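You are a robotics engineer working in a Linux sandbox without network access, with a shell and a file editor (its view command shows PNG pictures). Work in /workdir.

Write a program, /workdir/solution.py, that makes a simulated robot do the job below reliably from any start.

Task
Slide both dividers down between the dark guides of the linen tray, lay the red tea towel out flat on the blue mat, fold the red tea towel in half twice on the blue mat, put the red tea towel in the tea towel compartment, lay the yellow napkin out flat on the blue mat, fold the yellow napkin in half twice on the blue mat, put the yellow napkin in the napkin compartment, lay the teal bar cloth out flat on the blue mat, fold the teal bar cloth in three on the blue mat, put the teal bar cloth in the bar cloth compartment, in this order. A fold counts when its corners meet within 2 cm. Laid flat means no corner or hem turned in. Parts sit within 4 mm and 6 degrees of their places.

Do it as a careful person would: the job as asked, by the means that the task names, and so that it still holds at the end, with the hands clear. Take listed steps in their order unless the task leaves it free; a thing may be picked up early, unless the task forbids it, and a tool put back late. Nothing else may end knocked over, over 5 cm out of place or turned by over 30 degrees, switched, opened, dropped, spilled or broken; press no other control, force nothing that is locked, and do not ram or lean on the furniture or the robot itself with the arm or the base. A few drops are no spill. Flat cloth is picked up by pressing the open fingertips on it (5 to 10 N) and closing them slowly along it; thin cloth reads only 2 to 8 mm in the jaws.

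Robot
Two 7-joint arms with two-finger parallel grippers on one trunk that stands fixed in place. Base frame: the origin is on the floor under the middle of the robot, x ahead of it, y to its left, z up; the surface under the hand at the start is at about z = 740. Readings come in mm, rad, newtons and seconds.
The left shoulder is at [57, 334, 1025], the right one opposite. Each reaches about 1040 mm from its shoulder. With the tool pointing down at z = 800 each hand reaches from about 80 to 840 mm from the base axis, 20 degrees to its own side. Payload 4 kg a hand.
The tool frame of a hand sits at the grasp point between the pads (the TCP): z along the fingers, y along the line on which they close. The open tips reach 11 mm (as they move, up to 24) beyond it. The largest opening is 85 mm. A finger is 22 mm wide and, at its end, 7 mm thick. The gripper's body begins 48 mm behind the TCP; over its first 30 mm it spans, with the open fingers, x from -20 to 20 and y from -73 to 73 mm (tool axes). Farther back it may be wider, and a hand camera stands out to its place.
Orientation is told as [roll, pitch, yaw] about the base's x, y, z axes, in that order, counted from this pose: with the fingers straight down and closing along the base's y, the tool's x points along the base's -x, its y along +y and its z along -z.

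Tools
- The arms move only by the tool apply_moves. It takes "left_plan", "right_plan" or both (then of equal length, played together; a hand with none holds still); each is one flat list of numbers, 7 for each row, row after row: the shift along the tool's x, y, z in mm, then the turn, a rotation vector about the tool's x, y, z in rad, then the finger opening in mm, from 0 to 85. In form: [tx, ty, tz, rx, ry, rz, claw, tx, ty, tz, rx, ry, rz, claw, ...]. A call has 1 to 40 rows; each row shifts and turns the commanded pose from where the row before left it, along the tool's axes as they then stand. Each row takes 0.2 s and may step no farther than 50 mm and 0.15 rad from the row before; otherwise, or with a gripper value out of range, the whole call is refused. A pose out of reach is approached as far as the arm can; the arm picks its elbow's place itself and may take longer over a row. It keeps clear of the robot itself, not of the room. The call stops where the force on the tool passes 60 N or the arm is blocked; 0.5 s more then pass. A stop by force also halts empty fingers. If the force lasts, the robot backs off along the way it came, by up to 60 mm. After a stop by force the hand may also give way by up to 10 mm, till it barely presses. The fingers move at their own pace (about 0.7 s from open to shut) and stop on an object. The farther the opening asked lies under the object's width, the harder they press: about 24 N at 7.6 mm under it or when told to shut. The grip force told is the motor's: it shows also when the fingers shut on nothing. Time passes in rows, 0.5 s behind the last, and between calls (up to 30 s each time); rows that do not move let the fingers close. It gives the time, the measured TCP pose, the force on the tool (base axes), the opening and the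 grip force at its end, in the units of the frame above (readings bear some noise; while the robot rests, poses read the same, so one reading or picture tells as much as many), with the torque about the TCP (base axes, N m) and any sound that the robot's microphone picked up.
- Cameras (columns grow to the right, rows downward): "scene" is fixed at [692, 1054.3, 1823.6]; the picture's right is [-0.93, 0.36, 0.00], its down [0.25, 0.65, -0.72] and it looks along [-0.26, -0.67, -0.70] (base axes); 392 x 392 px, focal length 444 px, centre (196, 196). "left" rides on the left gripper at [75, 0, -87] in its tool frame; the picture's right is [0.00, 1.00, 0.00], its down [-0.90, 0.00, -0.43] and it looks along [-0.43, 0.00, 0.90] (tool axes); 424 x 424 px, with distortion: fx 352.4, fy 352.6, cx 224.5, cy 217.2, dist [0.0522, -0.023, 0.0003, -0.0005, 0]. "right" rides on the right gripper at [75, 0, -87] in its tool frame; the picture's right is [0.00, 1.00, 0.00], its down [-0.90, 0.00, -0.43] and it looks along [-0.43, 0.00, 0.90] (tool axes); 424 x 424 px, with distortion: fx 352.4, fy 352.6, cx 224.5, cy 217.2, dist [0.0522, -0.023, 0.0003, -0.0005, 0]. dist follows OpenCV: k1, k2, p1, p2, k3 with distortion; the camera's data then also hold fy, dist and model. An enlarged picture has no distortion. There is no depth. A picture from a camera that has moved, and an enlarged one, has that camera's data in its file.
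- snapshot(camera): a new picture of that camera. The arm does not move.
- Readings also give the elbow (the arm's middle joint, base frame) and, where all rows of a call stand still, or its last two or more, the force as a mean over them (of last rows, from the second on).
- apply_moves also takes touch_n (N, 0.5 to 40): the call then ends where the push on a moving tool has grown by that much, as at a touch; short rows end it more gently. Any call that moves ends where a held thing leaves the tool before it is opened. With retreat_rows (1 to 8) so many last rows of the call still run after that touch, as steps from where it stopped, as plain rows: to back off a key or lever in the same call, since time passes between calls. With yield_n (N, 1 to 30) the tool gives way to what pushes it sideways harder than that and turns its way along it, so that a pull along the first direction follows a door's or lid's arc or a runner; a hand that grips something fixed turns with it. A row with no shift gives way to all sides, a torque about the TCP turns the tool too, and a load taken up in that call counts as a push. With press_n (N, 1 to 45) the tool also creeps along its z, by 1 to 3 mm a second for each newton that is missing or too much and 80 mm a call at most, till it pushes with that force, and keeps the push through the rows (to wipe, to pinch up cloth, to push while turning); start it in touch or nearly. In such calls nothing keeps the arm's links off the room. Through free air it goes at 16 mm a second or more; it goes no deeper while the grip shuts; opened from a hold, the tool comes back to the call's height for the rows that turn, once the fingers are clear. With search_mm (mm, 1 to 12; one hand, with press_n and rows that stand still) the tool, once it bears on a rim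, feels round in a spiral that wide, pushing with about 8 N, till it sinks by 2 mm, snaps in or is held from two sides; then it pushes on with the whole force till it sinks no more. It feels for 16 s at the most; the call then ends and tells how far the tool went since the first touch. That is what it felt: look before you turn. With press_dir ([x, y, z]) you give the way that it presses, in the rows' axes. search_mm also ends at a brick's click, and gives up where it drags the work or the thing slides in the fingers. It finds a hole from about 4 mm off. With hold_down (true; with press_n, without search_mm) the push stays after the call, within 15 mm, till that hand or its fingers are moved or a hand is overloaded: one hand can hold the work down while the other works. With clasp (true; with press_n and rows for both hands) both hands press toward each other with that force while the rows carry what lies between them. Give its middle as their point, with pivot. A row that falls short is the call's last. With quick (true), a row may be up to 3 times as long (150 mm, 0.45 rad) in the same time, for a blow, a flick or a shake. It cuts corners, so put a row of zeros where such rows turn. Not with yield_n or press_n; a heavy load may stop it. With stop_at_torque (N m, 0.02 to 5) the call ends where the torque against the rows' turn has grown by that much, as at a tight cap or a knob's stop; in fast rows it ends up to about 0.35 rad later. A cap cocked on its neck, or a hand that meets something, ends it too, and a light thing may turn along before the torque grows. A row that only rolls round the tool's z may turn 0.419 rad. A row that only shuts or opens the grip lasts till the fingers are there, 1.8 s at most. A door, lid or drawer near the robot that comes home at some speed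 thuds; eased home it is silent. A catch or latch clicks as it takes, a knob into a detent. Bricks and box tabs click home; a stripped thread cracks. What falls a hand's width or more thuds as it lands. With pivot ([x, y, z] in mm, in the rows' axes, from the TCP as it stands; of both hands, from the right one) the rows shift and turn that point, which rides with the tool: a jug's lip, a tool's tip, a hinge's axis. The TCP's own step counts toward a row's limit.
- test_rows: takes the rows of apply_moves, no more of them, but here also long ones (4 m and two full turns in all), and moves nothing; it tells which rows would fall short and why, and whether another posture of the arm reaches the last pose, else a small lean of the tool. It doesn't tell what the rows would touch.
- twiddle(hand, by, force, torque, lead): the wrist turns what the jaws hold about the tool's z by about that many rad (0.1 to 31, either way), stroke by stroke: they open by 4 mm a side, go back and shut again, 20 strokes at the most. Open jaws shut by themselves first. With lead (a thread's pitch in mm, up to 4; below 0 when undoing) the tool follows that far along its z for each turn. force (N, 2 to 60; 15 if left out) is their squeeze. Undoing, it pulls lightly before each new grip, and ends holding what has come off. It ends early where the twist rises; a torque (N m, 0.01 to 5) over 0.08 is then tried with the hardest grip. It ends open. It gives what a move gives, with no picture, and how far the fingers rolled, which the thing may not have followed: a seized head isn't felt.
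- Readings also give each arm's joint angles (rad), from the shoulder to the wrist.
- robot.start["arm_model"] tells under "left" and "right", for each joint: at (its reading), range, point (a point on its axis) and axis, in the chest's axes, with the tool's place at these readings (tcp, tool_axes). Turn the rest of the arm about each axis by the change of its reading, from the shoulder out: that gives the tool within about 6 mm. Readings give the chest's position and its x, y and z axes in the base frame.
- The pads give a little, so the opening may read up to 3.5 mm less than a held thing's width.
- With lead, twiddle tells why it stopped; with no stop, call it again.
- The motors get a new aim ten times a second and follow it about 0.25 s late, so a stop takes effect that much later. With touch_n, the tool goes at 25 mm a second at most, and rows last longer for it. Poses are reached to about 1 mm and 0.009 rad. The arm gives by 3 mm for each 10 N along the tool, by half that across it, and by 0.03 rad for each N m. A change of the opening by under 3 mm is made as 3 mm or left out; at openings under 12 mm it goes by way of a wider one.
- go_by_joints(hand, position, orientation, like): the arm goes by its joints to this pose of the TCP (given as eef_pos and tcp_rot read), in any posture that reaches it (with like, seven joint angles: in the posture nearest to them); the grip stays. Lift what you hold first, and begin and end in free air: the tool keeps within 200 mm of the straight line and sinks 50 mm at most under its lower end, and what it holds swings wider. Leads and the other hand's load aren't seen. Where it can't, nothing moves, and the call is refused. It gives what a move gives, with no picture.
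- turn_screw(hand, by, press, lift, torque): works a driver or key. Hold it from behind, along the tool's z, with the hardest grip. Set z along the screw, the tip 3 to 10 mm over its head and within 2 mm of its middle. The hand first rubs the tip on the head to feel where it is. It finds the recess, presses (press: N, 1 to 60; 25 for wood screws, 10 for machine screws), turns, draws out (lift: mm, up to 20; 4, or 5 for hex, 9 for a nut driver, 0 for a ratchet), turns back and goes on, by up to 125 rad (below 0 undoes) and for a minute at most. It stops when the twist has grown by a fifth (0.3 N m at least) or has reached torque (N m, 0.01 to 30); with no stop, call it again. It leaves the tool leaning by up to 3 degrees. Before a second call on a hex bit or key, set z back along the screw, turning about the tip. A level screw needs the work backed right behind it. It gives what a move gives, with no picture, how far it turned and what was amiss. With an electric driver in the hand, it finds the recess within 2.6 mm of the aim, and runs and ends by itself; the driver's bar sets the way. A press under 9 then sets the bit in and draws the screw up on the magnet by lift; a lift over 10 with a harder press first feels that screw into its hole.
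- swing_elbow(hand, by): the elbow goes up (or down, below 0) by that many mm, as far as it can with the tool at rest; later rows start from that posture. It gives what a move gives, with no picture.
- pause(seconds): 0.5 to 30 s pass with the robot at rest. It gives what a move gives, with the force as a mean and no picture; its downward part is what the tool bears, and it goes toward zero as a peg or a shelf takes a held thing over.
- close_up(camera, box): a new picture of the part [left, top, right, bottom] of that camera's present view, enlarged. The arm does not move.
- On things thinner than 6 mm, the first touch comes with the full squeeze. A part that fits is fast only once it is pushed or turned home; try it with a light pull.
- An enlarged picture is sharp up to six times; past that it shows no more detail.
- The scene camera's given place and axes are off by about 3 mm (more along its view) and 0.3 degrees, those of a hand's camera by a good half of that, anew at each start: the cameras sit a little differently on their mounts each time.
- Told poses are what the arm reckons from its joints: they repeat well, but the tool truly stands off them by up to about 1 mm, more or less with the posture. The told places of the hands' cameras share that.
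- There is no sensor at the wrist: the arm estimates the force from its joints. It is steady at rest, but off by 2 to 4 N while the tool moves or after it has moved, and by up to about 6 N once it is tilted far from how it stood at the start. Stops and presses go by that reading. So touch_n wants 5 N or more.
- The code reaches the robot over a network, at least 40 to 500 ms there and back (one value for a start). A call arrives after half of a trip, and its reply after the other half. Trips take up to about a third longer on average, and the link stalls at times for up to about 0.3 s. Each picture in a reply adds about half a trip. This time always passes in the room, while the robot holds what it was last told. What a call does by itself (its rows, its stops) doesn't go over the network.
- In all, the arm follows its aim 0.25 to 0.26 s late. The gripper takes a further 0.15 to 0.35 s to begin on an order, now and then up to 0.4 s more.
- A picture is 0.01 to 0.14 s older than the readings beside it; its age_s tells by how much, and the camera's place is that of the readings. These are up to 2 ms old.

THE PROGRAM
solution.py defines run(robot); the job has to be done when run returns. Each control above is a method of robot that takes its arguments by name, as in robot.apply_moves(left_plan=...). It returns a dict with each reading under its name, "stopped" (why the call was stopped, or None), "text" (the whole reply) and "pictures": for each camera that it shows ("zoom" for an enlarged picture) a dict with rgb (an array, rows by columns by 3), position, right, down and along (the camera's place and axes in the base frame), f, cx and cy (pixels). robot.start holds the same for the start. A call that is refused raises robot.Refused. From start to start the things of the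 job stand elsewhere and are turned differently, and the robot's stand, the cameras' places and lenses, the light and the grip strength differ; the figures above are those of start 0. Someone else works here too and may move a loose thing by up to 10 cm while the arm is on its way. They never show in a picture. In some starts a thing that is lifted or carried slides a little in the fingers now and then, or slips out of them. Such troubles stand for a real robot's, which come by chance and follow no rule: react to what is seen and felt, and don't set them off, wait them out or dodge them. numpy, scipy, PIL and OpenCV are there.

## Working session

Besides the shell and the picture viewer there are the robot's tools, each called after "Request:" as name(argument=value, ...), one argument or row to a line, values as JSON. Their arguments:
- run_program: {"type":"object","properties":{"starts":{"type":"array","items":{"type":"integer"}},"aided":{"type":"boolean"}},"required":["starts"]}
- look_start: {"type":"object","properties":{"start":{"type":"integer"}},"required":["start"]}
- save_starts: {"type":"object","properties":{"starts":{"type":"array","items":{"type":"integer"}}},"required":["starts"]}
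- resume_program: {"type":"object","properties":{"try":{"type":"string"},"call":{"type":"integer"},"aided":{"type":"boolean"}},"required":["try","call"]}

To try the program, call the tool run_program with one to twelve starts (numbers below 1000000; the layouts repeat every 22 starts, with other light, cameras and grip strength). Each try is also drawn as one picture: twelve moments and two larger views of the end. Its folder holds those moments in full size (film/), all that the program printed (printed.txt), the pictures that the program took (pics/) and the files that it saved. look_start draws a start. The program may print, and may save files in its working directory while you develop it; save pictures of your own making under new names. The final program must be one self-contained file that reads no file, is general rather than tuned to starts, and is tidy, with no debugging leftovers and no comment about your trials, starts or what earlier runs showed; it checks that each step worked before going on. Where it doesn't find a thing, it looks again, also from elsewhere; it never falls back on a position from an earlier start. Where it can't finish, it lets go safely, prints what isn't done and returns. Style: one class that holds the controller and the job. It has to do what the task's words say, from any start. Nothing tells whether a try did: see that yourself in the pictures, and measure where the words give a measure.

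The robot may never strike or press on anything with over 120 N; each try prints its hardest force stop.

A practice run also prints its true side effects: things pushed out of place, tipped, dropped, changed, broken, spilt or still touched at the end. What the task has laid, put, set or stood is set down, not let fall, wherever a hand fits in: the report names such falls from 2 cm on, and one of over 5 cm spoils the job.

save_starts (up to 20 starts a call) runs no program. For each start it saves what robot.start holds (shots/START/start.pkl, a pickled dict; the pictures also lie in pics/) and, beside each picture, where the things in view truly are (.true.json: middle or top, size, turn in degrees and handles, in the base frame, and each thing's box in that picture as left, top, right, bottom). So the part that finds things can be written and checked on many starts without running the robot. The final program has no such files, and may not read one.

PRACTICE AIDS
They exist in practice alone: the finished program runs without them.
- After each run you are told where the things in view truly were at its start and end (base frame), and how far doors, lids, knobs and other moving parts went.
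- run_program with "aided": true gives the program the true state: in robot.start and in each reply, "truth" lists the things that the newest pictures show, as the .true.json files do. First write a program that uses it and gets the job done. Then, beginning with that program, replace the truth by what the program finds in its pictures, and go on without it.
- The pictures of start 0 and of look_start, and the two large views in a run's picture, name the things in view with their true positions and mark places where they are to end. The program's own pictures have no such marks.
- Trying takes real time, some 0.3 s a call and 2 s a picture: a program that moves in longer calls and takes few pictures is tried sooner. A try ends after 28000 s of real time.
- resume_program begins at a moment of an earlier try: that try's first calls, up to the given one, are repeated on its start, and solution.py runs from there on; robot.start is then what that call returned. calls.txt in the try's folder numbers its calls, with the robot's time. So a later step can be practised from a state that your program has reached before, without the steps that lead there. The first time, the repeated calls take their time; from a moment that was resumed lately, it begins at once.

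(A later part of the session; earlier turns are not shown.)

```bash
cd /workdir; cat dev/p2_core.py
```

```text
class LinenJob:
    def __init__(self, robot):
        self.robot = robot
        self.reading = robot.start
        self.grip = {hand: 85.0 for hand in HANDS}
        self.mount = {hand: np.zeros(6) for hand in HANDS}
        self.mat = np.array([440., 0.])
        self.mat_turn = 0.0
        self.level = 742.0
        self.obstacles = []
        self.random = np.random.default_rng(0)

    # ------------------------------------------------------------------ moving

    def pose(self, hand):
        axes = Rotation.from_euler("xyz", self.reading[hand + "_tcp_rot"]).as_matrix() @ DOWN
        up = -axes[:, 2]
        pose = pose_at(self.reading[hand + "_eef_pos"], 0, 0, unit(up[:2]) * np.arctan2(np.hypot(*up[:2]), up[2]))
        pose[:3] = self.reading[hand + "_eef_pos"] - TIP * up
        closing = DOWN @ axes_of(pose).T @ axes[:, 1]
        by_joint = bearing(wrist_of(hand, pose)) + SIDE[hand] * (np.pi - self.reading[hand + "_joint angles"][6])
        pose[3] = by_joint + wrapped(bearing(closing) - np.pi / 2 - by_joint)
        return pose

    def poses(self, hands=HANDS):
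        return {hand: self.pose(hand) for hand in hands}

    def force(self, hand):
        return np.array(self.reading.get(hand + "_mean force", self.reading[hand + "_force"]))

    def width(self, hand):
        return self.reading[hand + "_gripper_width"]

    def play(self, path, grips=None, **options):
        """Play a list of poses for one or both hands, one row each.  True if it was played to its end."""
        for first in range(0, len(path), 40):
            plans = {}
            for hand in path[0]:
                rows, last = [], self.pose(hand)
                for number, poses in enumerate(path[first:first + 40], first):
                    axes, then = axes_of(last), axes_of(poses[hand])
                    shift = poses[hand][:3] - TIP * then[:, 2] - last[:3] + TIP * axes[:, 2]
                    if grips is not None:
                        self.grip[hand] = np.broadcast_to(grips, len(path))[number]
                    rows += [*axes.T @ shift, *Rotation.from_matrix(axes.T @ then).as_rotvec(), self.grip[hand]]
                    last = poses[hand]
                plans[hand + "_plan"] = [float(value) for value in rows]
            self.reading = self.robot.apply_moves(**plans, **options)
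            if self.reading["stopped"] or "out of reach" in self.reading["text"]:
                return False
        return True

    def path_through(self, stations, step=44.0):
        """Evenly paced rows from where the hands are, straight from station to station."""
        path = [self.poses(stations[0])]
        for station in stations:
            last = path[-1]
            changes = [station[hand] - last[hand] for hand in station]
            count = int(np.ceil(max(max(np.linalg.norm(c[:3]) / step, np.linalg.norm(c[3:]) / 0.135, 1) for c in changes)))
            path += [{hand: last[hand] + (station[hand] - last[hand]) * (k + 1) / count for hand in station} for k in range(count)]
        return path[1:]

    def move(self, *stations, grip=None, step=44.0, **options):
        return self.play(self.path_through(stations, step), grip, **options)

    def nudge(self, hands, by, **options):
        return self.move({hand: shifted(self.pose(hand), by) for hand in hands}, **options)

    def set_fingers(self, hands, *openings, **options):
        self.play([self.poses(hands)] * len(openings), openings, **options)

    def rest_pose(self, hand):
        return pose_at((400, SIDE[hand] * 400 + SIDE[hand] * max(0, SIDE[hand] * self.mat[1])), self.level + 300, SIDE[hand] * OUTWARD)

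    def route(self, goals):
        """Rows to the goals, clear of the table's things and of each other; a hand with no goal makes way."""
        safe = self.level + 95
        now = self.poses()
        rest = {hand: self.rest_pose(hand) for hand in HANDS}
        raised = {hand: at_height(pose, max(pose[2], safe)) for hand, pose in now.items()}

        def parted(poses):
            apart = 30 * unit(poses["left"][:2] - poses["right"][:2]) + [0, 110]
            return {hand: shifted(pose, SIDE[hand] * apart) for hand, pose in poses.items()}

        options = []
        for end in [dict(raised, **goals), dict(rest, **goals)] if len(goals) == 1 else [goals]:
            over = {hand: at_height(pose, max(pose[2], safe)) for hand, pose in end.items()}
            for detour in ([], [parted(raised)], [parted(over)], [parted(raised), parted(over)], [parted(raised), rest, parted(over)]):
                stations = [raised] + detour + [over, end]
                kept = [s for s, last in zip(stations, [now] + stations) if max(np.abs(s[h] - last[h]).max() for h in HANDS) > 0.01]
                path = self.path_through(kept or [now])
                excess = np.array([faults(poses, 45) for poses in path])
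                risk = (excess[:, -1] ** 2).sum() / 150 + np.maximum(excess[:, :-1] - 15, 0).sum() / 30
                options.append((risk + len(path), path))
                if risk < 1:
                    break
        return min(options, key=lambda option: option[0])[1]

    def travel(self, goals, grip=None):
        """Take the hands to their goals, by way of their rest poses if need be.  True once they are there."""
        for again in (False, True):
            if again:
                self.nudge(HANDS, [0, 0, 20])
                for hand in HANDS:
                    self.move({hand: shifted(self.pose(hand), [0, SIDE[hand] * 120])})
                self.move({hand: self.rest_pose(hand) for hand in HANDS})
            path = self.route(goals)
            if not self.play(path, grip) and not self.reading["stopped"]:
                self.move(path[-1], grip=grip)
            if all(np.linalg.norm(self.pose(hand)[:3] - goal[:3]) < 5 for hand, goal in goals.items()):
                return True
        return False

    def take_posture(self, hand):
        """Bring an arm to its own side, elbow up, with the wrist well clear of its stops."""
        pose = self.rest_pose(hand)
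        self.reading = self.robot.go_by_joints(hand=hand, position=(pose[:3] + [0, 0, TIP]).tolist(),
                                               orientation=[0., 0., wrapped(pose[3])], like=[-0.2, 0.2, 0., 1.55, 0., 1.4, -1.57])

    # ------------------------------------------------------------------ seeing

    def develop(self, pic, camera):
        """A picture with its tints, its part that no finger hides, and its camera's true place."""
        pic = dict(pic, camera=camera, tint=tint_of(pic["rgb"]), clear=np.ones(pic["rgb"].shape[:2], np.uint8))
        pic["clear"][[0, -1]] = pic["clear"][:, [0, -1]] = 0
        if camera in HANDS:
            pose = self.pose(camera)
            for way in (1, -1):
                pad = self.width(camera) / 2 - 2
                finger = [(x, way * y, z) for x in (-14, 14) for y, z in ((pad, 0), (pad + 16, 0), (pad, -45), (pad + 45, -50))]
                pixels = project(pic, pose[:3] + np.array(finger) @ axes_of(pose).T)
                cv2.fillConvexPoly(pic["clear"], cv2.convexHull(np.round(pixels).astype(np.int32)), 0)
            pic = self.remounted(pic, self.mount[camera])
        return pic

    @staticmethod
    def remounted(pic, error):
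        axes = np.array([pic["right"], pic["down"], pic["along"]]).T
        right, down, along = (axes @ Rotation.from_rotvec(error[3:] / 1000).as_matrix()).T
        return dict(pic, position=pic["position"] + axes @ error[:3], right=right, down=down, along=along)

    def picture(self, camera):
        return self.develop(self.robot.snapshot(camera=camera)["pictures"][camera], camera)

    def view_poses(self, hands, middle, apart=130.0, height=330.0):
        """Poses high over a place, from which each camera looks in from its hand's own side."""
        return eased({hand: pose_at(middle + [0, SIDE[hand] * apart], self.level + height, SIDE[hand] * OUTWARD) for hand in hands})[0]

    def mat_rim(self, pic, reach):
        """Points of the mat's rim in a picture, as lines of sight in the camera's axes, and their sides."""
        sights, sides = [], []
        across = np.arange(-reach, reach + 0.1, 0.25)
        for side in range(4):
            out = heading(self.mat_turn + side * np.pi / 2)
            depth, length = MAT_SIZE[side % 2] / 2, MAT_SIZE[1 - side % 2] / 2
            feet = self.mat + depth * out + np.arange(10 - length, length - 9, 8)[:, None] * normal(out)
            tint, seen = sample(pic, feet[:, None] + across[:, None] * out, self.level)
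            blue = tint[..., :2] @ MAT_TINT / (MAT_TINT @ MAT_TINT)
            odd = np.abs(cross(tint[..., :2], unit(MAT_TINT))).max(1)
            inner, outer = blue[:, :8].mean(1), blue[:, -8:].mean(1)
            good = seen.all(1) & (np.abs(inner - 1) < 0.2) & (np.abs(outer) < 0.2) & (odd < 0.08)
            share = (blue > (inner * 0.55 + outer * 0.45)[:, None]).mean(1)
            rim = feet[good] + (2 * share[good, None] - 1) * reach * out
            rays = np.c_[rim, np.full(len(rim), self.level)] - pic["position"]
            sights.append(rays @ np.array([pic["right"], pic["down"], pic["along"]]).T)
            sides += [side] * len(rim)
        return np.vstack(sights), np.array(sides, int)

    def fit_mat(self, pics):
        """Fit the mat's place, and how each hand's camera sits on its mount, to the mat's rim."""
        for reach in (14, 5):
            rims = [self.mat_rim(self.remounted(pic, self.mount[pic["camera"]]), reach) for pic in pics]

            def misfit(x):
                errors = [x[3:4] / 3, x[4:] / np.tile([0.5] * 3 + [0.8] * 3, 2)]
                for pic, (sights, sides) in zip(pics, rims):
                    cam = self.remounted(pic, x[4:].reshape(2, 6)[HANDS.index(pic["camera"])])
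                    rays = sights @ np.array([cam["right"], cam["down"], cam["along"]])
                    out = heading(x[2] / 1000 + sides * np.pi / 2).T
                    from_outside = out @ (cam["position"][:2] - x[:2]) > MAT_SIZE[sides % 2] / 2
                    drop = self.level - 2 * from_outside - cam["position"][2]
                    points = cam["position"][:2] + rays[:, :2] * (drop / rays[:, 2])[:, None]
                    blur = x[3] * drop / 400
                    errors.append((((points - x[:2]) * out).sum(1) - MAT_SIZE[sides % 2] / 2 - blur) / 1.5)
                return np.concatenate(errors)

            if len(set(np.concatenate([sides for _, sides in rims]))) < 3:
                return False
            guess = np.r_[self.mat, self.mat_turn * 1000, 0, self.mount["left"], self.mount["right"]]
            x = optimize.least_squares(misfit, guess, loss="soft_l1").x
            self.mat, self.mat_turn = x[:2], x[2] / 1000
            self.mount = dict(zip(HANDS, x[4:].reshape(2, 6)))
        return True

    def feel_level(self):
        """Learn the mat's height by setting both hands' fingertips on it."""
        poses = {hand: pose_at(self.mat + [0, SIDE[hand] * 90], self.level + 25, SIDE[hand] * OUTWARD) for hand in HANDS}
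        self.travel(poses, 20)
        self.set_fingers(HANDS, *[20] * 14, press_n=8)
        pressed = [self.pose(hand)[2] for hand in HANDS if self.force(hand)[2] > 5]
        if pressed:
            self.level = min(pressed) + 0.5

    def find_mat(self):
        """Find the mat, and use its rim to learn how the hands' cameras really sit."""
        places = grid((500, 0), (400, 800), 2.0)
        pics = [self.picture(camera) for camera in ("scene",) + HANDS]
        for _ in range(4):
            patches = [patch_of(pic, "blue", places, self.level)[0] for pic in pics]
            blue = np.any([np.zeros(places.shape[:2], bool)] + [p for p in patches if p is not None], 0)
            if blue.any():
                middle, size, turn = cv2.minAreaRect(places[blue].astype(np.float32))
                self.mat, self.mat_turn = np.array(middle), wrapped(np.radians(turn), np.pi / 2)
                if np.abs(np.sort(size) - MAT_SIZE).max() < 25:
                    break
            self.travel(self.view_poses(HANDS, self.mat))
            pics = [self.picture(hand) for hand in HANDS]
        else:
            raise Stuck("the blue mat is not to be seen")
        self.feel_level()
        pics = []
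        for x, y, height, yaw in ((130, 215, 105, 1.5), (40, 130, 285, 1.0), (-110, 225, 105, 0.5), (-40, 170, 285, 1.5)):
            poses = {hand: pose_at(self.mat + [x, SIDE[hand] * y], self.level + height, SIDE[hand] * yaw * np.pi) for hand in HANDS}
            self.travel(eased(poses)[0], 85)
            pics += [self.picture(hand) for hand in HANDS]
        if not self.fit_mat(pics):
            raise Stuck("the rim of the blue mat is not to be seen")

    def on_mat(self, points, margin=0.0):
        offsets = np.atleast_2d(points) - self.mat
        along = heading(self.mat_turn)
        return (np.abs(np.c_[offsets @ along, offsets @ normal(along)]) < MAT_SIZE / 2 + margin).all()

    def shape_in(self, pics, colour, middle):
        """A cloth's outline and corners where all the pictures agree on it, or None."""
        places = grid(middle, 300)
        views = [(pic, *patch_of(pic, colour, places, self.level + 2)) for pic in pics]
        views = [view for view in views if view[1] is not None]
        if not views:
            return None
        seen = np.any([seen for _, _, seen in views], 0)
        mask = seen & np.all([patch | ~ndimage.binary_erosion(seen, iterations=3) for _, patch, seen in views], 0)
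        mask &= np.any([patch for _, patch, _ in views], 0)
        if mask.sum() < 1000:
            return None
        mask = main_part(mask, mask)
        seen[[0, -1]] = seen[:, [0, -1]] = False
        outline = outline_of(mask, places)
        shape = dict(outline=outline, corners=corners_of(outline), area=mask.sum(), middle=places[mask].mean(0),
                     whole=not (mask & ndimage.binary_dilation(~seen, iterations=4)).any())
        if len(views) == 2:
            self.gauge_heights(shape["corners"], [(pic, corners_of(outline_of(patch, places))) for pic, patch, _ in views])
        return shape

    def gauge_heights(self, corners, views):
        """Give a height to each corner that both views show."""
        heights = np.arange(-4, 45, 0.5)
        for corner in corners:
            rays = []
            for pic, twins in views:
                twins = [t for t in twins if t["inward"] @ corner["inward"] > 0.7 and np.linalg.norm(t["tip"] - corner["tip"]) < 25]
                if twins:
                    tip = min((t["tip"] for t in twins), key=lambda tip: np.linalg.norm(tip - corner["tip"]))
                    rays.append(lifted(pic, tip, self.level + 2, self.level + heights[:, None]))
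            if len(rays) == 2:
                apart = np.linalg.norm(rays[0] - rays[1], axis=1)
                if apart.min() < 5:
                    corner["height"] = heights[apart.argmin()]

    def find_cloth(self, colour):
        """Roughly where a cloth lies: by the scene camera, else by looking the table over."""
        places = grid((560, 0), (360, 950), 3.0)

        def spotted(pic):
            mask = patch_of(pic, colour, places, self.level + 10)[0]
            return None if mask is None else places[mask].mean(0)

        middle = spotted(self.picture("scene"))
        for across, x in itertools.product((330, 60, -200, 560), (600, 380)):
            if middle is not None:
                return middle
            hand = "left" if self.mat[1] + across > 0 else "right"
            self.travel(self.view_poses([hand], np.array([x, self.mat[1] + across]), 40), 85)
            middle = spotted(self.picture(hand))
        if middle is None:
            raise Stuck(f"the {CLOTHS[colour]['name']} is not to be seen")
        return middle

    def look_at_mat(self, colour):
        """The shape of a cloth that lies on the mat, from both hands' cameras; None if it is not there."""
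        middle = self.mat
        for _ in range(2):
            self.travel(self.view_poses(HANDS, middle), 85)
            shape = self.shape_in([self.picture(hand) for hand in HANDS], colour, middle)
            if shape is None or not self.on_mat(shape["middle"]):
                return None
            if shape["whole"]:
                break
            middle = shape["middle"]
        return shape
```

```bash
cd /workdir; cat dev/p3_cloth.py; cat dev/p4_fold.py
```

```text
    # ------------------------------------------------------------------ handling cloth

    def work_fingers(self, hands, widths, draws, force):
        """Press the fingertips on the cloth and take them through the widths.

        A hand with a way in `draws` moves so that its finger on that side stays in its place."""
        for _ in range(3):
            now, first = self.poses(hands), min(self.width(hand) for hand in hands)
            path = [{hand: shifted(now[hand], [*draws.get(hand, np.zeros(2)) * (first - width) / 2, tip_rise(first) - tip_rise(width)])
                     for hand in hands} for width in widths]
            if self.play(path, widths, press_n=force):
                return
            reached = min(self.width(hand) for hand in hands)
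            widths = [reached] * 3 + [width for width in widths[:-1] if (width - reached) * (widths[-1] - reached) > 0] + widths[-1:]

    def pinch(self, poses, opening, draws={}, lift=(0, 0, 30)):
        """Pinch the cloth at the given poses and raise it a little.  True if every hand has it."""
        def at(height):
            return {hand: at_height(pose, self.level + height + 11 * np.sin(np.linalg.norm(pose[4:])) - tip_rise(opening))
                    for hand, pose in poses.items()}

        if not self.travel(eased(at(65), 20)[0], opening) or not self.move(at(32)):
            return False
        self.move(at(7), step=5, touch_n=7)
        if any(self.pose(hand)[2] > pose[2] and self.force(hand)[2] > 4 for hand, pose in at(16).items()):
            return False
        self.work_fingers(poses, [opening] * 5 + [*np.arange(opening - 5, 12, -5), 0, 0, 0], draws, 10)
        self.nudge(poses, lift)
        return self.holds(poses)

    def unpinch(self, hands, opening, draws={}):
        """Undo a pinch: smooth its pleat out on the mat, and rise."""
        self.work_fingers(hands, [0] * 4 + [*np.arange(14, opening - 3, 7), opening, opening, opening], draws, 6)
        self.nudge(hands, [0, 0, 60], step=30)

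    def holds(self, hands):
        return all(self.width(hand) > 0.6 for hand in hands)

    def let_go(self, hands, opening=36.0):
        self.set_fingers(hands, opening)
        self.nudge(hands, [0, 0, 60], step=30)

    def give_up_hold(self, hands):
        """Trail whatever the hands still hold down on the mat, and let go."""
        empty = [hand for hand in hands if not self.holds([hand])]
        for hand in empty:
            self.let_go([hand])
        held = self.poses([hand for hand in hands if hand not in empty])
        if held:
            middle, height = np.split(np.mean([pose[:3] for pose in held.values()], 0) - [0, 0, self.level], [2])
            toward = unit(self.mat - middle) * min(height[0] - 15, np.linalg.norm(self.mat - middle) + 100) * (height[0] > 70)
            lowered = {hand: at_height(shifted(pose, toward), self.level + 15) for hand, pose in held.items()}
            self.move(eased(lowered)[0], step=30)
            self.let_go(held)

    def plan_drag(self, hand, spot, across, colour):
        """A way to pinch one spot, let the cloth hang from it and trail it out along the mat, with its cost."""
        length = np.hypot(*CLOTHS[colour]["size"]) - 30
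        end = self.mat + [10, -SIDE[hand] * min(length / 2, 205)]
        top = end + [0, SIDE[hand] * (length + 20)]
        drafts = []
        for yaw in yaws_across(hand, spot, across):
            stations = [(pose_at(spot, self.level, yaw), 20), (pose_at(spot, self.level + 60, yaw), 20),
                        (pose_at((3 * spot + top) / 4, self.level + 0.7 * length, yaw), 1),
                        (pose_at(top, self.level + length + 10, SIDE[hand] * np.pi), 1),
                        (pose_at((top + end) / 2, self.level + length / 2 + 10, SIDE[hand] * np.pi), 1),
                        (pose_at(end, self.level + 10, SIDE[hand] * np.pi), 1.5)]
            drafts.append(([({hand: pose}, rocking) for pose, rocking in stations], 0))
        return best_way(drafts)

    def drag_out(self, way, opening):
        hands = list(way[0])
        self.travel({OTHER[hands[0]]: self.rest_pose(OTHER[hands[0]])})
        if self.pinch(way[0], opening) and self.move(*way[2:4]) and self.move(*way[4:], step=38):
            self.let_go(hands)
            return True
        self.give_up_hold(hands)
        return False

    def landings(self, width, depth, strict):
        """The ways to trail a cloth of this width and depth down on the mat: (way, end, price)."""
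        found = []
        for side in range(4):
            trail = heading(self.mat_turn + side * np.pi / 2)
            length, breadth = MAT_SIZE[side % 2], MAT_SIZE[1 - side % 2]
            room = np.maximum(np.roll([length - depth, breadth - width], side) / 2 - 30, 0)
            middle = self.mat + np.clip([420, 0] - self.mat, -room, room)
            overhang = max(depth - length + 20, 0) + max(width - breadth + 20, 0)
            price = overhang / (10 if strict else 80) + 0.15 * (side % 2)
            found.append((trail, middle + trail * (min(depth, length - 20) / 2 - 22), price))
        return found

    def plan_lay(self, holds, inward, span, landings, profile):
        """A way to lift a cloth by two holds, keep them `span` apart and trail it down, with its cost.

        A hold is a spot and the direction in which the fingers close.  The cloth lies toward `inward`.
        The profile gives the way down as (distance to go, height, lean)."""
        drafts = []
        for (left, right), (trail, end, price) in itertools.product((holds, holds[::-1]), landings):
            line, centre = left[0] - right[0], (left[0] + right[0]) / 2
            outward = -np.sign(cross(line, inward)) * normal(line)
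            turn = wrapped(bearing(trail) - bearing(outward))
            top, height = end - profile[0][0] * trail, profile[0][1]
            keys = [(centre, 0, 0, np.linalg.norm(line), 0, 20), (centre, 60, 0, span - 3, 0, 4),
                    ((2 * centre + top) / 3, max(height * 0.6, 80), 0.25, span - 3, 0, 1),
                    ((centre + 2 * top) / 3, height * 0.9, 0.65, span - 3, 0, 1), (top, height, 1, span - 3, 0, 1)]
            keys += [(end - back * trail, z, 1, span, lean, 1 if back else 8) for back, z, lean in profile]
            for yaws in itertools.product(yaws_across("left", *left), yaws_across("right", *right)):
                stations = [({hand: pose_at(middle + SIDE[hand] * apart / 2 * heading(bearing(line) + turn * share),
                                            self.level + z, yaw + turn * share, lean * trail)
                              for hand, yaw in zip(HANDS, yaws)}, rocking) for middle, z, share, apart, lean, rocking in keys]
                drafts.append((stations, price + 0.1 * abs(turn)))
        return best_way(drafts)

    @staticmethod
    def draws_of(poses):
        """For each of two hands, the way along its fingers' line toward the other, as far as it points there."""
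        ways = {}
        for hand, pose in poses.items():
            closing = normal(heading(pose[3]))
            ways[hand] = closing * (closing @ unit(poses[OTHER[hand]][:2] - pose[:2]))
        return ways

    def line_of_hands(self):
        return self.pose("left")[:2] - self.pose("right")[:2]

    def tension(self):
        return (self.force("right") - self.force("left"))[:2] @ unit(self.line_of_hands()) / 2

    def stretch(self, longest):
        """Part the hands till the cloth between them is just taut; gives by how much they have parted."""
        line = self.line_of_hands()
        for _ in range(3):
            room = longest - np.linalg.norm(self.line_of_hands())
            parted = {hand: shifted(self.pose(hand), SIDE[hand] * room / 2 * unit(line)) for hand in HANDS}
            if room < 5 or self.move(parted, step=5, touch_n=5) or self.tension() > 1.8 or not self.holds(HANDS):
                break
        return self.line_of_hands() - line - (1.5 * np.clip(self.tension(), 0, 14) + 2) * unit(line)

    def lay_by_two(self, way, opening, longest=None):
        """Follow a way from plan_lay; with `longest`, the span is found by pulling."""
        if self.pinch(way[0], opening, self.draws_of(way[0])) and self.move(*way[2:6]):
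            if longest:
                more = self.stretch(longest)
                way = way[:5] + [eased({hand: shifted(pose_at(pose, pose[2], pose[3]), SIDE[hand] * more / 2)
                                        for hand, pose in poses.items()}, 2)[0] for poses in way[5:]]
            if self.move(*way[5:], step=34):
                self.unpinch(HANDS, opening + 6, self.draws_of(way[-1]))
                return True
        self.give_up_hold(HANDS)
        return False

    # ------------------------------------------------------------------ spreading

    INSET = 15

    @staticmethod
    def trueness(corner):
        """Log odds that a corner of the outline is one of the cloth's own, lying open."""
        height = 8 if corner["height"] is None else np.clip(corner["height"], 2, 14)
        return (2.2 - 6.9 * max(corner["angle"] - 1.66, 0) - 1.75 * max(1.48 - corner["angle"], 0) + 0.2 * min(corner["gap"], 5)
                - 0.24 * height + 0.6 * np.log(min(min(corner["runs"]), 150) / 50))

    @staticmethod
    def hem_spot(outline, corner, way, distance):
        """The spot for a pinch across the outline at a distance from a corner, and the way inward there."""
        before, at, after = outline[(corner["index"] + way * (int(distance) + np.array([-6, 0, 6]))) % len(outline)]
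        inward = way * normal(unit(after - before))
        return at + 14 * inward, inward

    def corner_spot(self, outline, corner, way):
        return self.hem_spot(outline, corner, way, max(min(self.INSET, corner["runs"][way < 0] - 8), 15 / np.tan(min(corner["angle"], 1.6) / 2)))

    def flat_quad(self, shape, colour, leeway=0.0):
        """The corners of a cloth that lies flat on the mat, else None."""
        quad, misfit = quad_of(shape["outline"])
        sides = np.sort(np.linalg.norm(quad - np.roll(quad, 1, 0), axis=1))
        blunt = max(np.linalg.norm(shape["outline"] - corner, axis=1).min() for corner in quad)
        short = np.repeat(CLOTHS[colour]["size"][::-1], 2) - sides
        flat = shape["whole"] and max(misfit, blunt) < 8 + leeway and np.abs(short).max() < 16 + leeway and self.on_mat(quad, 3)
        return quad if flat else None

    def drag_by_corner(self, shape, colour, hands):
        """Trail the cloth out by the best of its corners that a hand can get at."""
        holds = [(min(max(self.trueness(corner), -3), 1) + self.random.normal(0, 0.7), *self.corner_spot(shape["outline"], corner, way), 32)
                 for corner, way in itertools.product(shape["corners"], (1, -1))]
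        holds += [(self.random.normal(-3, 1), shape["middle"], heading(angle), 50) for angle in (0, np.pi / 2)]
        best = -np.inf, None, None
        for (promise, spot, across, opening), hand in itertools.product(sorted(holds, key=lambda hold: -hold[0]), hands):
            if promise > best[0] and self.is_free(spot):
                way, cost = self.plan_drag(hand, spot, across, colour)
                best = max(best, (promise - 3 * cost, way, opening), key=lambda option: option[0])
        if best[1] is None:
            raise Stuck(f"the {CLOTHS[colour]['name']} is out of reach")
        return self.drag_out(*best[1:])

    def is_free(self, spot):
        """Whether fingers can come down on a spot: on the table, and clear of the tray and the divider rest."""
        return spot[0] > self.mat[0] - MAT_SIZE[0] / 2 - 5 and all(
            cv2.pointPolygonTest(box.astype(np.float32), tuple(map(float, spot)), True) < -28 for box in self.obstacles)

    def fetch(self, colour):
        """Bring a cloth from wherever it lies onto the mat."""
        middle = self.find_cloth(colour)
        hand = "left" if middle[1] > -100 else "right"
        for _ in range(2):
            self.travel(self.view_poses([hand], middle, 10), 85)
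            shape = self.shape_in([self.picture(hand)], colour, middle)
            if shape is None:
                return False
            if shape["whole"]:
                break
            middle = shape["middle"]
        return self.drag_by_corner(shape, colour, HANDS if abs(middle[1]) < 100 else [hand])

    def holds_for(self, shape, colour):
        """Pairs of spots to lay the cloth down by: (promise, spots, inward, span, width, depth, longest)."""
        corners, outline = shape["corners"], shape["outline"]
        long, short = CLOTHS[colour]["size"]
        for corner, way in itertools.product(corners, (1, -1)):
            odds, run = self.trueness(corner), corner["runs"][way < 0]
            ends = [(way * (c["index"] - corner["index"]) % len(outline), c) for c in corners if c is not corner]
            length, end = min(ends, key=lambda entry: entry[0], default=(0, corner))
            side = min((long, short), key=lambda side: abs(side - length))
            chord = end["tip"] - corner["tip"]
            whole = -22 < length - side < 14 and np.linalg.norm(chord) > length - 25 and run > length - 80
            if whole and min(odds, self.trueness(end)) > -1:
                spots = [self.hem_spot(outline, corner, way, at)[0] for at in (self.INSET, length - self.INSET)]
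                span = min(length, side) - 2 * self.INSET
                yield 4 + odds + self.trueness(end), spots, way * normal(chord), span, side, long + short - side, None
            elif run > 85 + self.INSET - 15 and corner["angle"] > 1.1:
                far = min(run - 22, (long if run > short + 10 else short) - 20)
                spots = [self.hem_spot(outline, corner, way, at)[0] for at in (self.INSET, far)]
                depth = max(np.hypot(long + short - side, side - far) for side in (long, short) if side > far)
                yield odds + 2.5 * np.log(far / 70), spots, way * normal(spots[1] - spots[0]), far - self.INSET - 1, far + 100, depth, None
        for first, second in itertools.combinations(corners, 2):
            line = second["tip"] - first["tip"]
            inward = normal(line) * np.sign(normal(line) @ (shape["middle"] - first["tip"]) + 1e-6)
            spots = [max((self.corner_spot(outline, c, way) for way in (1, -1)), key=lambda spot: abs(spot[1] @ inward))[0] for c in (first, second)]
            apart = np.linalg.norm(spots[0] - spots[1])
            odds = sorted(max(self.trueness(c), -3) for c in (first, second))
            if 100 < apart < long + 10:
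                yield 0.5 * odds[1] + 0.7 * odds[0] - 1, spots, inward, apart - 4, 330, 0.85 * np.hypot(long, short), np.hypot(long, short)

    def open_further(self, shape, colour, whim):
        """Lay the cloth down anew by the places that promise most; `whim` lets chance have a say."""
        holds = [(hold[0] + self.random.normal(0, whim), *hold[1:]) for hold in self.holds_for(shape, colour)]
        best = -1.5, None, None
        for promise, spots, inward, span, width, depth, longest in sorted(holds, key=lambda hold: -hold[0]):
            if promise > best[0] and all(self.is_free(spot) for spot in spots):
                profile = [(depth + 15, depth + 5, 0), (depth / 2 + 8, depth / 2 + 5, 0), (0, 6, 0)]
                way, cost = self.plan_lay(spots, inward, span, self.landings(width, depth, width in CLOTHS[colour]["size"]), profile)
                best = max(best, (promise - cost, way, longest), key=lambda option: option[0])
        if best[1] is None:
            return self.drag_by_corner(shape, colour, HANDS)
        return self.lay_by_two(best[1], 32 if best[2] else 30, best[2])

    def spread(self, colour, tries=16):
        """Lay a cloth out flat on the mat; gives its corners."""
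        self.fetch(colour)
        for count in range(tries):
            shape = self.look_at_mat(colour)
            if shape is None:
                self.fetch(colour)
                continue
            quad = self.flat_quad(shape, colour, np.clip(count - 3, 0, 6))
            if quad is not None:
                return quad
            self.open_further(shape, colour, 0.3 + 0.1 * count)
        raise Stuck(f"the {CLOTHS[colour]['name']} does not lie flat")

    # ------------------------------------------------------------------ folding

    @staticmethod
    def facing(quad, way):
        """A figure's corners, beginning with the two of the side that lies farthest along a way."""
        return np.roll(quad, -np.argmax((quad + np.roll(quad, -1, 0)) @ way), 0)

    def plan_halving(self, quad, trail, opening, offset, profile):
        """A way to lift a cloth by the line halfway along `trail` and lay it down doubled, with its cost."""
        quad = self.facing(quad, trail)
        middles = (quad[[0, 1]] + quad[[3, 2]]) / 2
        along = unit(middles[1] - middles[0])
        spots = middles + [13 * along, -13 * along] + offset * normal(along)
        depth, width = np.linalg.norm(quad[0] + quad[1] - quad[2] - quad[3]) / 4, np.linalg.norm(middles[1] - middles[0])
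        landing = max(self.landings(width, depth + 40, True), key=lambda landing: landing[0] @ trail)
        return self.plan_lay([(spot, normal(along)) for spot in spots], -trail, width - 27, [landing], profile(depth - opening / 2 + 4))

    def plan_turnover(self, quad, forth, count, inset, opening, reach, low, tilt):
        """A way to pinch the cloth's rear hem and take it `reach` ahead along `forth`, over the rest, with its cost."""
        quad = self.facing(quad, -forth)
        along = unit(quad[1] - quad[0])
        forth = normal(along)
        insets = np.array([inset * along, -inset * along])
        starts = quad[:2] + insets + (opening / 2 - 2) * forth
        ends = quad[[3, 2]] + insets + reach * forth
        if count == 1:
            starts, ends = starts.mean(0, keepdims=True), ends.mean(0, keepdims=True)
        starts_in = starts + opening / 2 * forth
        high = 0.38 * np.linalg.norm(ends - starts_in, axis=1).mean() + low / 2
        keys = [(0, 50, 0, 4), (0.3, high, 0, 1), (0.66, high, 0.6, 1), (0.9, low + 0.4 * high, 1, 1), (1, low, 1, 4)]
        drafts = []
        for hands in itertools.permutations(HANDS, count):
            for yaws in itertools.product(*[yaws_across(hand, start, forth) for hand, start in zip(hands, starts)]):
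                stations = [({hand: pose_at(start, self.level, yaw) for hand, start, yaw in zip(hands, starts, yaws)}, 20)]
                stations += [({hand: pose_at(start + share * (end - start), self.level + z, yaw, lean * tilt * forth)
                               for hand, start, end, yaw in zip(hands, starts_in, ends, yaws)}, rocking) for share, z, lean, rocking in keys]
                drafts.append((stations, 0))
        return (*best_way(drafts), forth)
```

```bash
cd /workdir; cat dev/dbg.py; cat dev/show.py; cat dev/rep.sh; cat solution.py; cat runs/022_start0/solution.py; nproc; free -g
```

```text
"""Logging wrapper around the job class (development only)."""
import os, time, pickle, traceback, functools
import numpy as np
import job
from job import *
np.set_printoptions(precision=2, suppress=True, linewidth=200)
def short(v):
        if 'outline' in v: return f"<shape area {v['area']} whole {v['whole']} mid {np.round(v['middle'])}>"
        if 'rgb' in v: return '<pic>'
        return '{' + ', '.join(f'{k}: {short(x)}' for k, x in v.items()) + '}'
    if isinstance(v, (list, tuple)): return '[' + ', '.join(short(x) for x in v[:8]) + ']'
    if isinstance(v, (float, np.floating)): return f'{v:.2f}'
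    return str(v)
class Spy:
    def __init__(s, robot, owner): s._r = robot; s._o = owner; s.start = robot.start; s.Refused = robot.Refused; s.calls = 0
    def __getattr__(s, name):
        f = getattr(s._r, name)
        def call(**kw):
            s.calls += 1
            try: r = f(**kw)
            except s.Refused as e:
                s._o.log('REFUSED', name, e); raise
            if r.get('pictures') and r.get('truth'): s._o.truth = r['truth']
            if name not in ('snapshot', 'close_up'):
                notes = [l[:170] for l in r['text'].split('\n') if not l.startswith(('left_', 'right_', 'time_s', 'chest', 'every row')) and 'joints allow' not in l]
                n = max([len(kw.get(h + '_plan', [])) // 7 for h in HANDS])
                hs = [h for h in HANDS if h + '_plan' in kw or kw.get('hand') == h]
                st = [f"{h[0]}{np.round(r[h + '_eef_pos']).astype(int)} w{r[h + '_gripper_width']} F{np.round(r[h + '_force'], 1)}" for h in hs if h + '_eef_pos' in r]
                if 'time_s' in r: s._o.now = r['time_s']
                s._o.log('    .', name[:5], n, {k: v for k, v in kw.items() if k in ('touch_n', 'press_n', 'quick', 'yield_n', 'search_mm')} or '', *st, *notes)
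            return r
        return call
TRACE = 'find_mat fetch drag_out lay_by_two stretch pinch look_at_mat spread fold fold_over give_up_hold put_away fit_divider'.split()
class Debug(LinenJob):
    def __init__(s, robot):
        s.t0 = time.time(); s.now = 0; s.truth = robot.start.get('truth'); s.nshot = 0; s.depth = 0; s.stack = []
        super().__init__(Spy(robot, s))
        for name in dir(LinenJob):
            if name in TRACE: setattr(s, name, s.traced(name, getattr(s, name)))
    def traced(s, name, f):
        def g(*a, **k):
            s.log('>', name, *[short(x[0] if isinstance(x, list) and x and isinstance(x[0], dict) else x) for x in a]); s.stack.append(name)
            try: r = f(*a, **k)
            finally: s.stack.pop()
            if name == 'look_at_mat' and r:
                s.log('  T', s.true(a[0], True))
                with open(f'look{s.nshot:03d}.pkl', 'wb') as fh: pickle.dump(dict(colour=a[0], shape={k: v for k, v in r.items() if k != 'pic'}, truth=s.true(a[0]), level=s.level, mat=s.mat, shots=(s.nshot - 1, s.nshot)), fh)
            if name == 'look_at_mat' and r:
                q, m = quad_of(r['outline']); s.log('  Q', np.round(q).astype(int).tolist(), 'sides', np.round(np.linalg.norm(q - np.roll(q, 1, 0), axis=1)), 'misfit %.1f' % m, 'blunt', np.array([np.linalg.norm(r['outline'] - c, axis=1).min() for c in q]).round(1), [c['height'] for c in r['corners']])
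            elif r is not None: s.log('<', name, short(r))
            return r
        return g
    def true(s, name, brief=False):
        r = [t for t in s.truth or [] if name in t['name']]
        if not r: return None
        return (r[0].get('lies_open'), r[0].get('top_z'), np.array(r[0]['own_corners']).astype(int).tolist()) if brief else r[0]
    def log(s, *a):
        with open('log.txt', 'a') as f: print(f"[{getattr(getattr(s, 'robot', None), 'calls', 0):3d} {s.now:5.0f} {time.time() - s.t0:4.0f}]", *a, file=f)
    def develop(s, pic, camera):
        out = super().develop(pic, camera); s.nshot += 1
        with open(f"shot{s.nshot:03d}_{s.stack[-1] if s.stack else ''}.pkl", 'wb') as f:
            pickle.dump(dict(pic={k: v for k, v in out.items() if k != 'tint'}, truth=s.truth, level=s.level, mat=s.mat, pose={h: s.pose(h) for h in HANDS}), f)
        return out
def start_number(): return int(os.getcwd().split('start')[-1].split('_')[0])
def guarded(c, f):
    try: f()
    except Exception as e:
        c.log('EXC', traceback.format_exc()); print('EXC', repr(e))

def save_state(c):
    with open('state.pkl', 'wb') as f: pickle.dump({k: getattr(c, k) for k in ('mat', 'mat_turn', 'level', 'mount')}, f)
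def load_state(c, run):
    c.__dict__.update(pickle.load(open(f'/workdir/runs/{run}/state.pkl', 'rb')))

def peek(c, tag, cams):
    import cv2
    ims = []
    for cam in cams:
        r = c.robot.snapshot(camera=cam); ims.append(cv2.resize(r['pictures'][cam]['rgb'], (424, 424)))
    c.npeek = getattr(c, 'npeek', 0) + 1
    im = np.clip(np.vstack(ims) * 1.3, 0, 255).astype(np.uint8); cv2.putText(im, tag, (5, 20), 0, .7, (255, 255, 255), 2)
    cv2.imwrite(f'peek{c.npeek:02d}.png', im[..., ::-1])

def zoom(c, hand, P, tag, half=55, yaw=None, lean=0.5):
    """Close look at point P from a slant."""
    import cv2
    yaw = SIDE[hand] * OUTWARD if yaw is None else yaw
    cam = -heading(yaw)
    pose = pose_at(np.asarray(P[:2]) + cam * 75, c.level + 45, yaw, lean * cam)
    c.travel({hand: pose}, 85)
    r = c.robot.snapshot(camera=hand); pic = r['pictures'][hand]
    u = project(pic, np.array([P[0], P[1], c.level + 5.]))
    s = half * pic['f'] / np.linalg.norm(pic['position'] - [P[0], P[1], c.level])
    M = np.array([[2 * s / 424, 0, u[0] - s], [0, 2 * s / 424, u[1] - s]])
    im = cv2.warpAffine(pic['rgb'], M, (424, 424), flags=cv2.WARP_INVERSE_MAP | cv2.INTER_CUBIC)
    c.npeek = getattr(c, 'npeek', 0) + 1
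    im = np.clip(im * 1.3, 0, 255).astype(np.uint8); cv2.putText(im, tag, (5, 25), 0, .9, (255, 255, 255), 2)
    cv2.imwrite(f'peek{c.npeek:02d}.png', im[..., ::-1])
def corners(c, colour, cam='scene'):
    c.robot.snapshot(camera=cam); return np.array(c.true(colour)['own_corners'])
def shear(q):
    a = q[1] - q[0] + q[2] - q[3]; b = q[3] - q[0] + q[2] - q[1]; return np.degrees(np.arcsin(unit(a[:2]) @ unit(b[:2])))
def report(c, colour, tag):
    s = c.look_at_mat(colour); T = c.true(colour); P = np.array(T['own_corners']); q = quad_of(s['outline'])[0]
    d = np.linalg.norm(P[:, None, :2] - P[None, :, :2], axis=2)
    c.log('RES', tag, P.astype(int).tolist(), 'top', T['top_z'], 'open', T['lies_open'], 'shear %.1f' % shear(q) if T['lies_open'] > .7 else np.sort(d + 999 * np.eye(4), 1)[:, 0].round() if T['lies_open'] > .4 else d.max().round())
    return q
def pk(c, colour, tag, cams=HANDS): peek(c, tag, cams); c.log('PK', tag, c.true(colour, True), c.width('left'), c.width('right'))
def halve(c, q, ways, opening, profile, colour=None, offset=0):
    way, cost = min((c.plan_halving(q, t, opening, offset, profile) for t in ways), key=lambda o: o[1])
    c.log('cost', round(cost, 2))
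    c.pinch(way[0], opening); c.log('RES w', c.width('left'), c.width('right'))
    c.move(*way[2:7])
    if colour: pk(c, colour, 'touch')
    c.move(*way[7:], step=30)
    if colour: pk(c, colour, 'end')
    c.let_go(HANDS, 24)
def turnover(c, q, forth, count, inset, opening, reach, low, tilt, colour=None, release=30):
    way, cost, forth = c.plan_turnover(q, forth, count, inset, opening, reach, low, tilt); c.log('cost', round(cost, 2)); hands = list(way[0])
    c.pinch(way[0], opening, {h: forth for h in hands}); c.log('RES w', c.width('left'), c.width('right'))
    if colour: pk(c, colour, 'lift', hands)
    c.move(*way[2:], step=30)
    if colour: pk(c, colour, 'end', hands)
    c.set_fingers(hands, release)
    if colour: pk(c, colour, 'open', hands)
    c.nudge(hands, [0, 0, 60], step=30)
X, Y = np.array([1., 0]), np.array([0, 1.])
import sys, glob, pickle, os
sys.path.insert(0, '/workdir/dev')
import numpy as np, cv2
import job
from job import *
def load(f):
    d = pickle.load(open(f, 'rb')); d['pic']['tint'] = tint_of(d['pic']['rgb']); return d
def top(pic, middle, half=220, z=744., step=1.0):
    P = grid(middle, half, step)
    u = project(pic, np.dstack([P, np.full(P.shape[:2], z)])).astype(np.float32) - .5
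    im = cv2.remap(pic['rgb'], u, None, cv2.INTER_LINEAR)
    im = np.clip(im * 1.35, 0, 255).astype(np.uint8)
    return im, lambda p: (int(round((p[1] - P[0, 0, 1]) / step)), int(round((p[0] - P[0, 0, 0]) / step)))
def shot(d, n): return load(glob.glob(f'{d}/shot{n:03d}_*.pkl')[0])
def look(f, half=220, step=1.25, label=True):
    L = pickle.load(open(f, 'rb')); d = os.path.dirname(f); sh = L['shape']
    im, px = top(shot(d, L['shots'][0])['pic'], sh['middle'], half, step=step)
    for p in sh['outline'][::5]: cv2.circle(im, px(p), 0, (255, 255, 255))
    for c in sh['corners']:
        cv2.circle(im, px(c['tip']), 2, (0, 255, 0), -1); x, y = px(c['tip'] - 26 * c['inward'])
        h = c.get('height')
        if label: cv2.putText(im, f"{np.degrees(c['angle']):.0f} h{'-' if h is None else int(h)}", (x - 20, y + 3), 0, .36, (0, 255, 0))
    if L['truth']:
        for j, p in enumerate(L['truth']['own_corners']):
            cv2.circle(im, px(p), 5, (255, 0, 255), 1); cv2.putText(im, str(j), (px(p)[0] + 5, px(p)[1]), 0, .36, (255, 120, 255))
    cv2.putText(im, f"{os.path.basename(d)} {os.path.basename(f)[4:7]} {L['truth'] and L['truth']['lies_open']}", (3, 12), 0, .4, (255, 255, 0))
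    return im
def tile(ims, cols, out='/workdir/dev/v.png'):
    ims = list(ims); ims += [ims[0] * 0] * (-len(ims) % cols)
    cv2.imwrite(out, np.vstack([np.hstack(ims[k:k + cols]) for k in range(0, len(ims), cols)])[..., ::-1])
if __name__ == '__main__':
    tile([look(f, step=float(sys.argv[2])) for f in sys.argv[3:]], int(sys.argv[1]))
#!/bin/bash
# rep.sh RUN PEEKCOLS SCALE : peeks above, looks below
cd /workdir; r=${1:-$(ls runs | tail -1)}
grep -E "RES|PK|EXC|cost|stopp|REFUS" runs/$r/log.txt | cut -c1-230
python3 - $r ${2:-4} ${3:-0.6} <<'P'
import sys; sys.path.insert(0,'/workdir/dev')
from show import *
r,cols,sc=sys.argv[1],int(sys.argv[2]),float(sys.argv[3]); n=int(424*sc)
ims=[]
P=[cv2.imread(f)[...,::-1] for f in sorted(glob.glob(f'/workdir/runs/{r}/peek*.png'))]
for k in range(max([len(p)//424 for p in P],default=0)): ims+=[cv2.resize(p[424*k:424*k+424],(n,n),interpolation=cv2.INTER_AREA) for p in P if len(p)>424*k]
for f in sorted(glob.glob(f'/workdir/runs/{r}/look*.pkl'))[1:]:
    red='red' in pickle.load(open(f,'rb'))['colour']
    ims.append(cv2.resize(look(f,half=230 if red else 150,step=(460 if red else 300)/n,label=False),(n,n)))
tile(ims,cols)
P
import sys; sys.path.insert(0, '/workdir/dev')
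from dbg import *
def run(robot):
    n = start_number(); c = Debug(robot); load_state(c, f'022_start{n}'); colour = 'yellow'
    tilted = lambda hang: [(hang + 60, hang + 35, 0.5), (hang + 50, hang - 5, 1.1), (hang - 10, hang - 40, 1.1), (30, 30, .8), (0, 14, .7)]
    def go():
        q = report(c, colour, 'start'); halve(c, q, (Y, -Y), 50, tilted); q = report(c, colour, '1')
        turnover(c, q, X, 2, 25, 50, -30, 18, 0.6, colour); q = report(c, colour, '2')
    guarded(c, go)
import sys; sys.path.insert(0, '/workdir/dev')
from dbg import *
def run(robot):
    n = start_number(); c = Debug(robot)
    colour = ('red', 'yellow')[n % 2]; v = (n // 2) % 6
    c.INSET = (15, 35)[v % 2]
    def rect(t):
        return cv2.boxPoints((tuple(t['centre'][:2]), tuple(t['size'][:2]), t['yaw']))
    def res(tag):
        T = c.true(colour); P = np.array(T['own_corners'])
        d = np.linalg.norm(P[:, None] - P[None], axis=2)
        c.log('RES', tag, P.astype(int).tolist(), 'top', T['top_z'], 'pairs', np.sort(d + 999 * np.eye(4), 1)[:, 0].round() if tag == '1' else d.max().round())
    def look(tag):
        s = c.look_at_mat(colour); res(tag); return quad_of(s['outline'])[0]
    def pk(tag, cams=('right',)): peek(c, tag, cams); c.log('PK', tag, c.true(colour, True), c.width('left'), c.width('right'))
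    plain = lambda hang: [(hang + 45, hang + 35, 0), (hang / 2 + 25, hang / 2 + 15, 0.2), (0, 10, 0.4)]
    deep = lambda hang: [(hang + 70, hang + 35, 0), (hang + 70, hang + 10, 0), (hang + 25, hang - 30, .3), (hang - 35, hang - 30, .5), (0, 14, .7)]
    def halve(q, ways, opening, offset, profile):
        way, cost = min((c.plan_halving(q, t, opening, offset, profile) for t in ways), key=lambda o: o[1])
        c.log('cost', cost, short(way[0]), short(way[-1]))
        c.pinch(way[0], opening); c.log('RES w', c.width('left'), c.width('right'))
        c.move(*way[2:6]); c.move(*way[5:], step=30); c.let_go(HANDS, 24)
    def halve1(q, t, opening, offset):
        h = 'right'; q = c.facing(q, t)
        t = unit(q[0] + q[1] - q[2] - q[3]); D = np.linalg.norm(q[0] + q[1] - q[2] - q[3]) / 4; hang = D - opening / 2 + 4
        spot = q.mean(0) - offset * t; yaw = yaws_across(h, spot, t)[0]
        c.travel({'left': c.rest_pose('left')})
        c.pinch({h: pose_at(spot, c.level, yaw)}, opening); c.log('RES w', c.width(h))
        end = c.mat + t * 70
        P = lambda back, z, tilt=0: {h: pose_at(end - t * back, c.level + z, yaw, tilt * t)}
        c.move({h: pose_at(spot, c.level + 60, yaw)}, P(hang + 70, hang + 35))
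        c.move(*[P(*k) for k in deep(hang)[1:]], step=30)
        c.let_go([h], 24)
    def carry(q, spine, opening, goal, over):
        h = 'right'; q = c.facing(q, spine)
        inward = normal(unit(q[1] - q[0])); D = np.linalg.norm(q[3] + q[2] - q[0] - q[1]) / 2
        spot = (q[0] + q[1]) / 2 + (opening / 2 - 3) * inward; hang = D - opening + 12; floor = 748
        drafts = []
        for yaw, t, more in itertools.product(yaws_across(h, spot, inward), (np.array([1., 0]),), (0, 2 * np.pi, -2 * np.pi)):
            yaw2 = yaw + wrapped(bearing(-t) - bearing(inward)) + more
            wall = goal - t * 87; end = wall + t * (hang + 24)
            st = [(pose_at(spot, c.level, yaw), 20), (pose_at(spot, c.level + 30, yaw), 20), (pose_at(spot + inward * hang * 0.6, c.level + hang + 90, yaw), 1)]
            if over: keys = [(-35, hang + 85), (-35, hang + 10), (45, 75), (hang + 24, 35), (hang + 24, 8)]
            else: keys = [(35, hang + 85), (30, hang + 15), (70, hang - 25), (hang + 24, 35), (hang + 24, 8)]
            st += [(pose_at(wall + t * a, floor + z, yaw2), 1 if z > 50 else 4) for a, z in keys]
            drafts.append(([({h: p}, r) for p, r in st], 0.05 * abs(yaw2 - yaw)))
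        way, cost = best_way(drafts); c.log('cost', cost, short(way[0]), short(way[-1]))
        c.travel({'left': c.rest_pose('left')})
        c.pinch(way[0], opening); c.log('RES w', c.width(h))
        c.move(*way[2:4]); pk('hang'); c.move(*way[4:], step=25); pk('end')
        c.let_go([h], 30)
        c.travel(c.view_poses([h], goal, 30, 200), 85); pk('view'); res('put')
    def go():
        T = {t['name']: t for t in robot.start['truth']}
        c.obstacles = [rect(T[k]) for k in ('divider rest', 'bamboo linen tray') if k in T] + [rect(t) for t in robot.start['truth'] if t['name'] == 'bamboo divider']
        for h in HANDS: c.take_posture(h)
        c.find_mat(); save_state(c)
        q = c.spread(colour); res('flat')
        X, Y = np.array([1., 0]), np.array([0, 1.])
        halve(q, (Y, -Y), 56, 0, plain); q = look('1')
        if v // 2 == 2: halve1(q, -X, 72, 0)
        else: halve(q, (-X,), 70, 2, (plain, deep)[v // 2])
        q = look('2')
        goal = c.mat + [85 + (151, -30)[n % 2], -420]
        carry(q, -X, 48, goal, v % 2 == (v // 2) % 2)
    guarded(c, go)
2
               total        used        free      shared  buff/cache   available
Mem:               3           0           3           0           0           3
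Swap:              0           0           0
```

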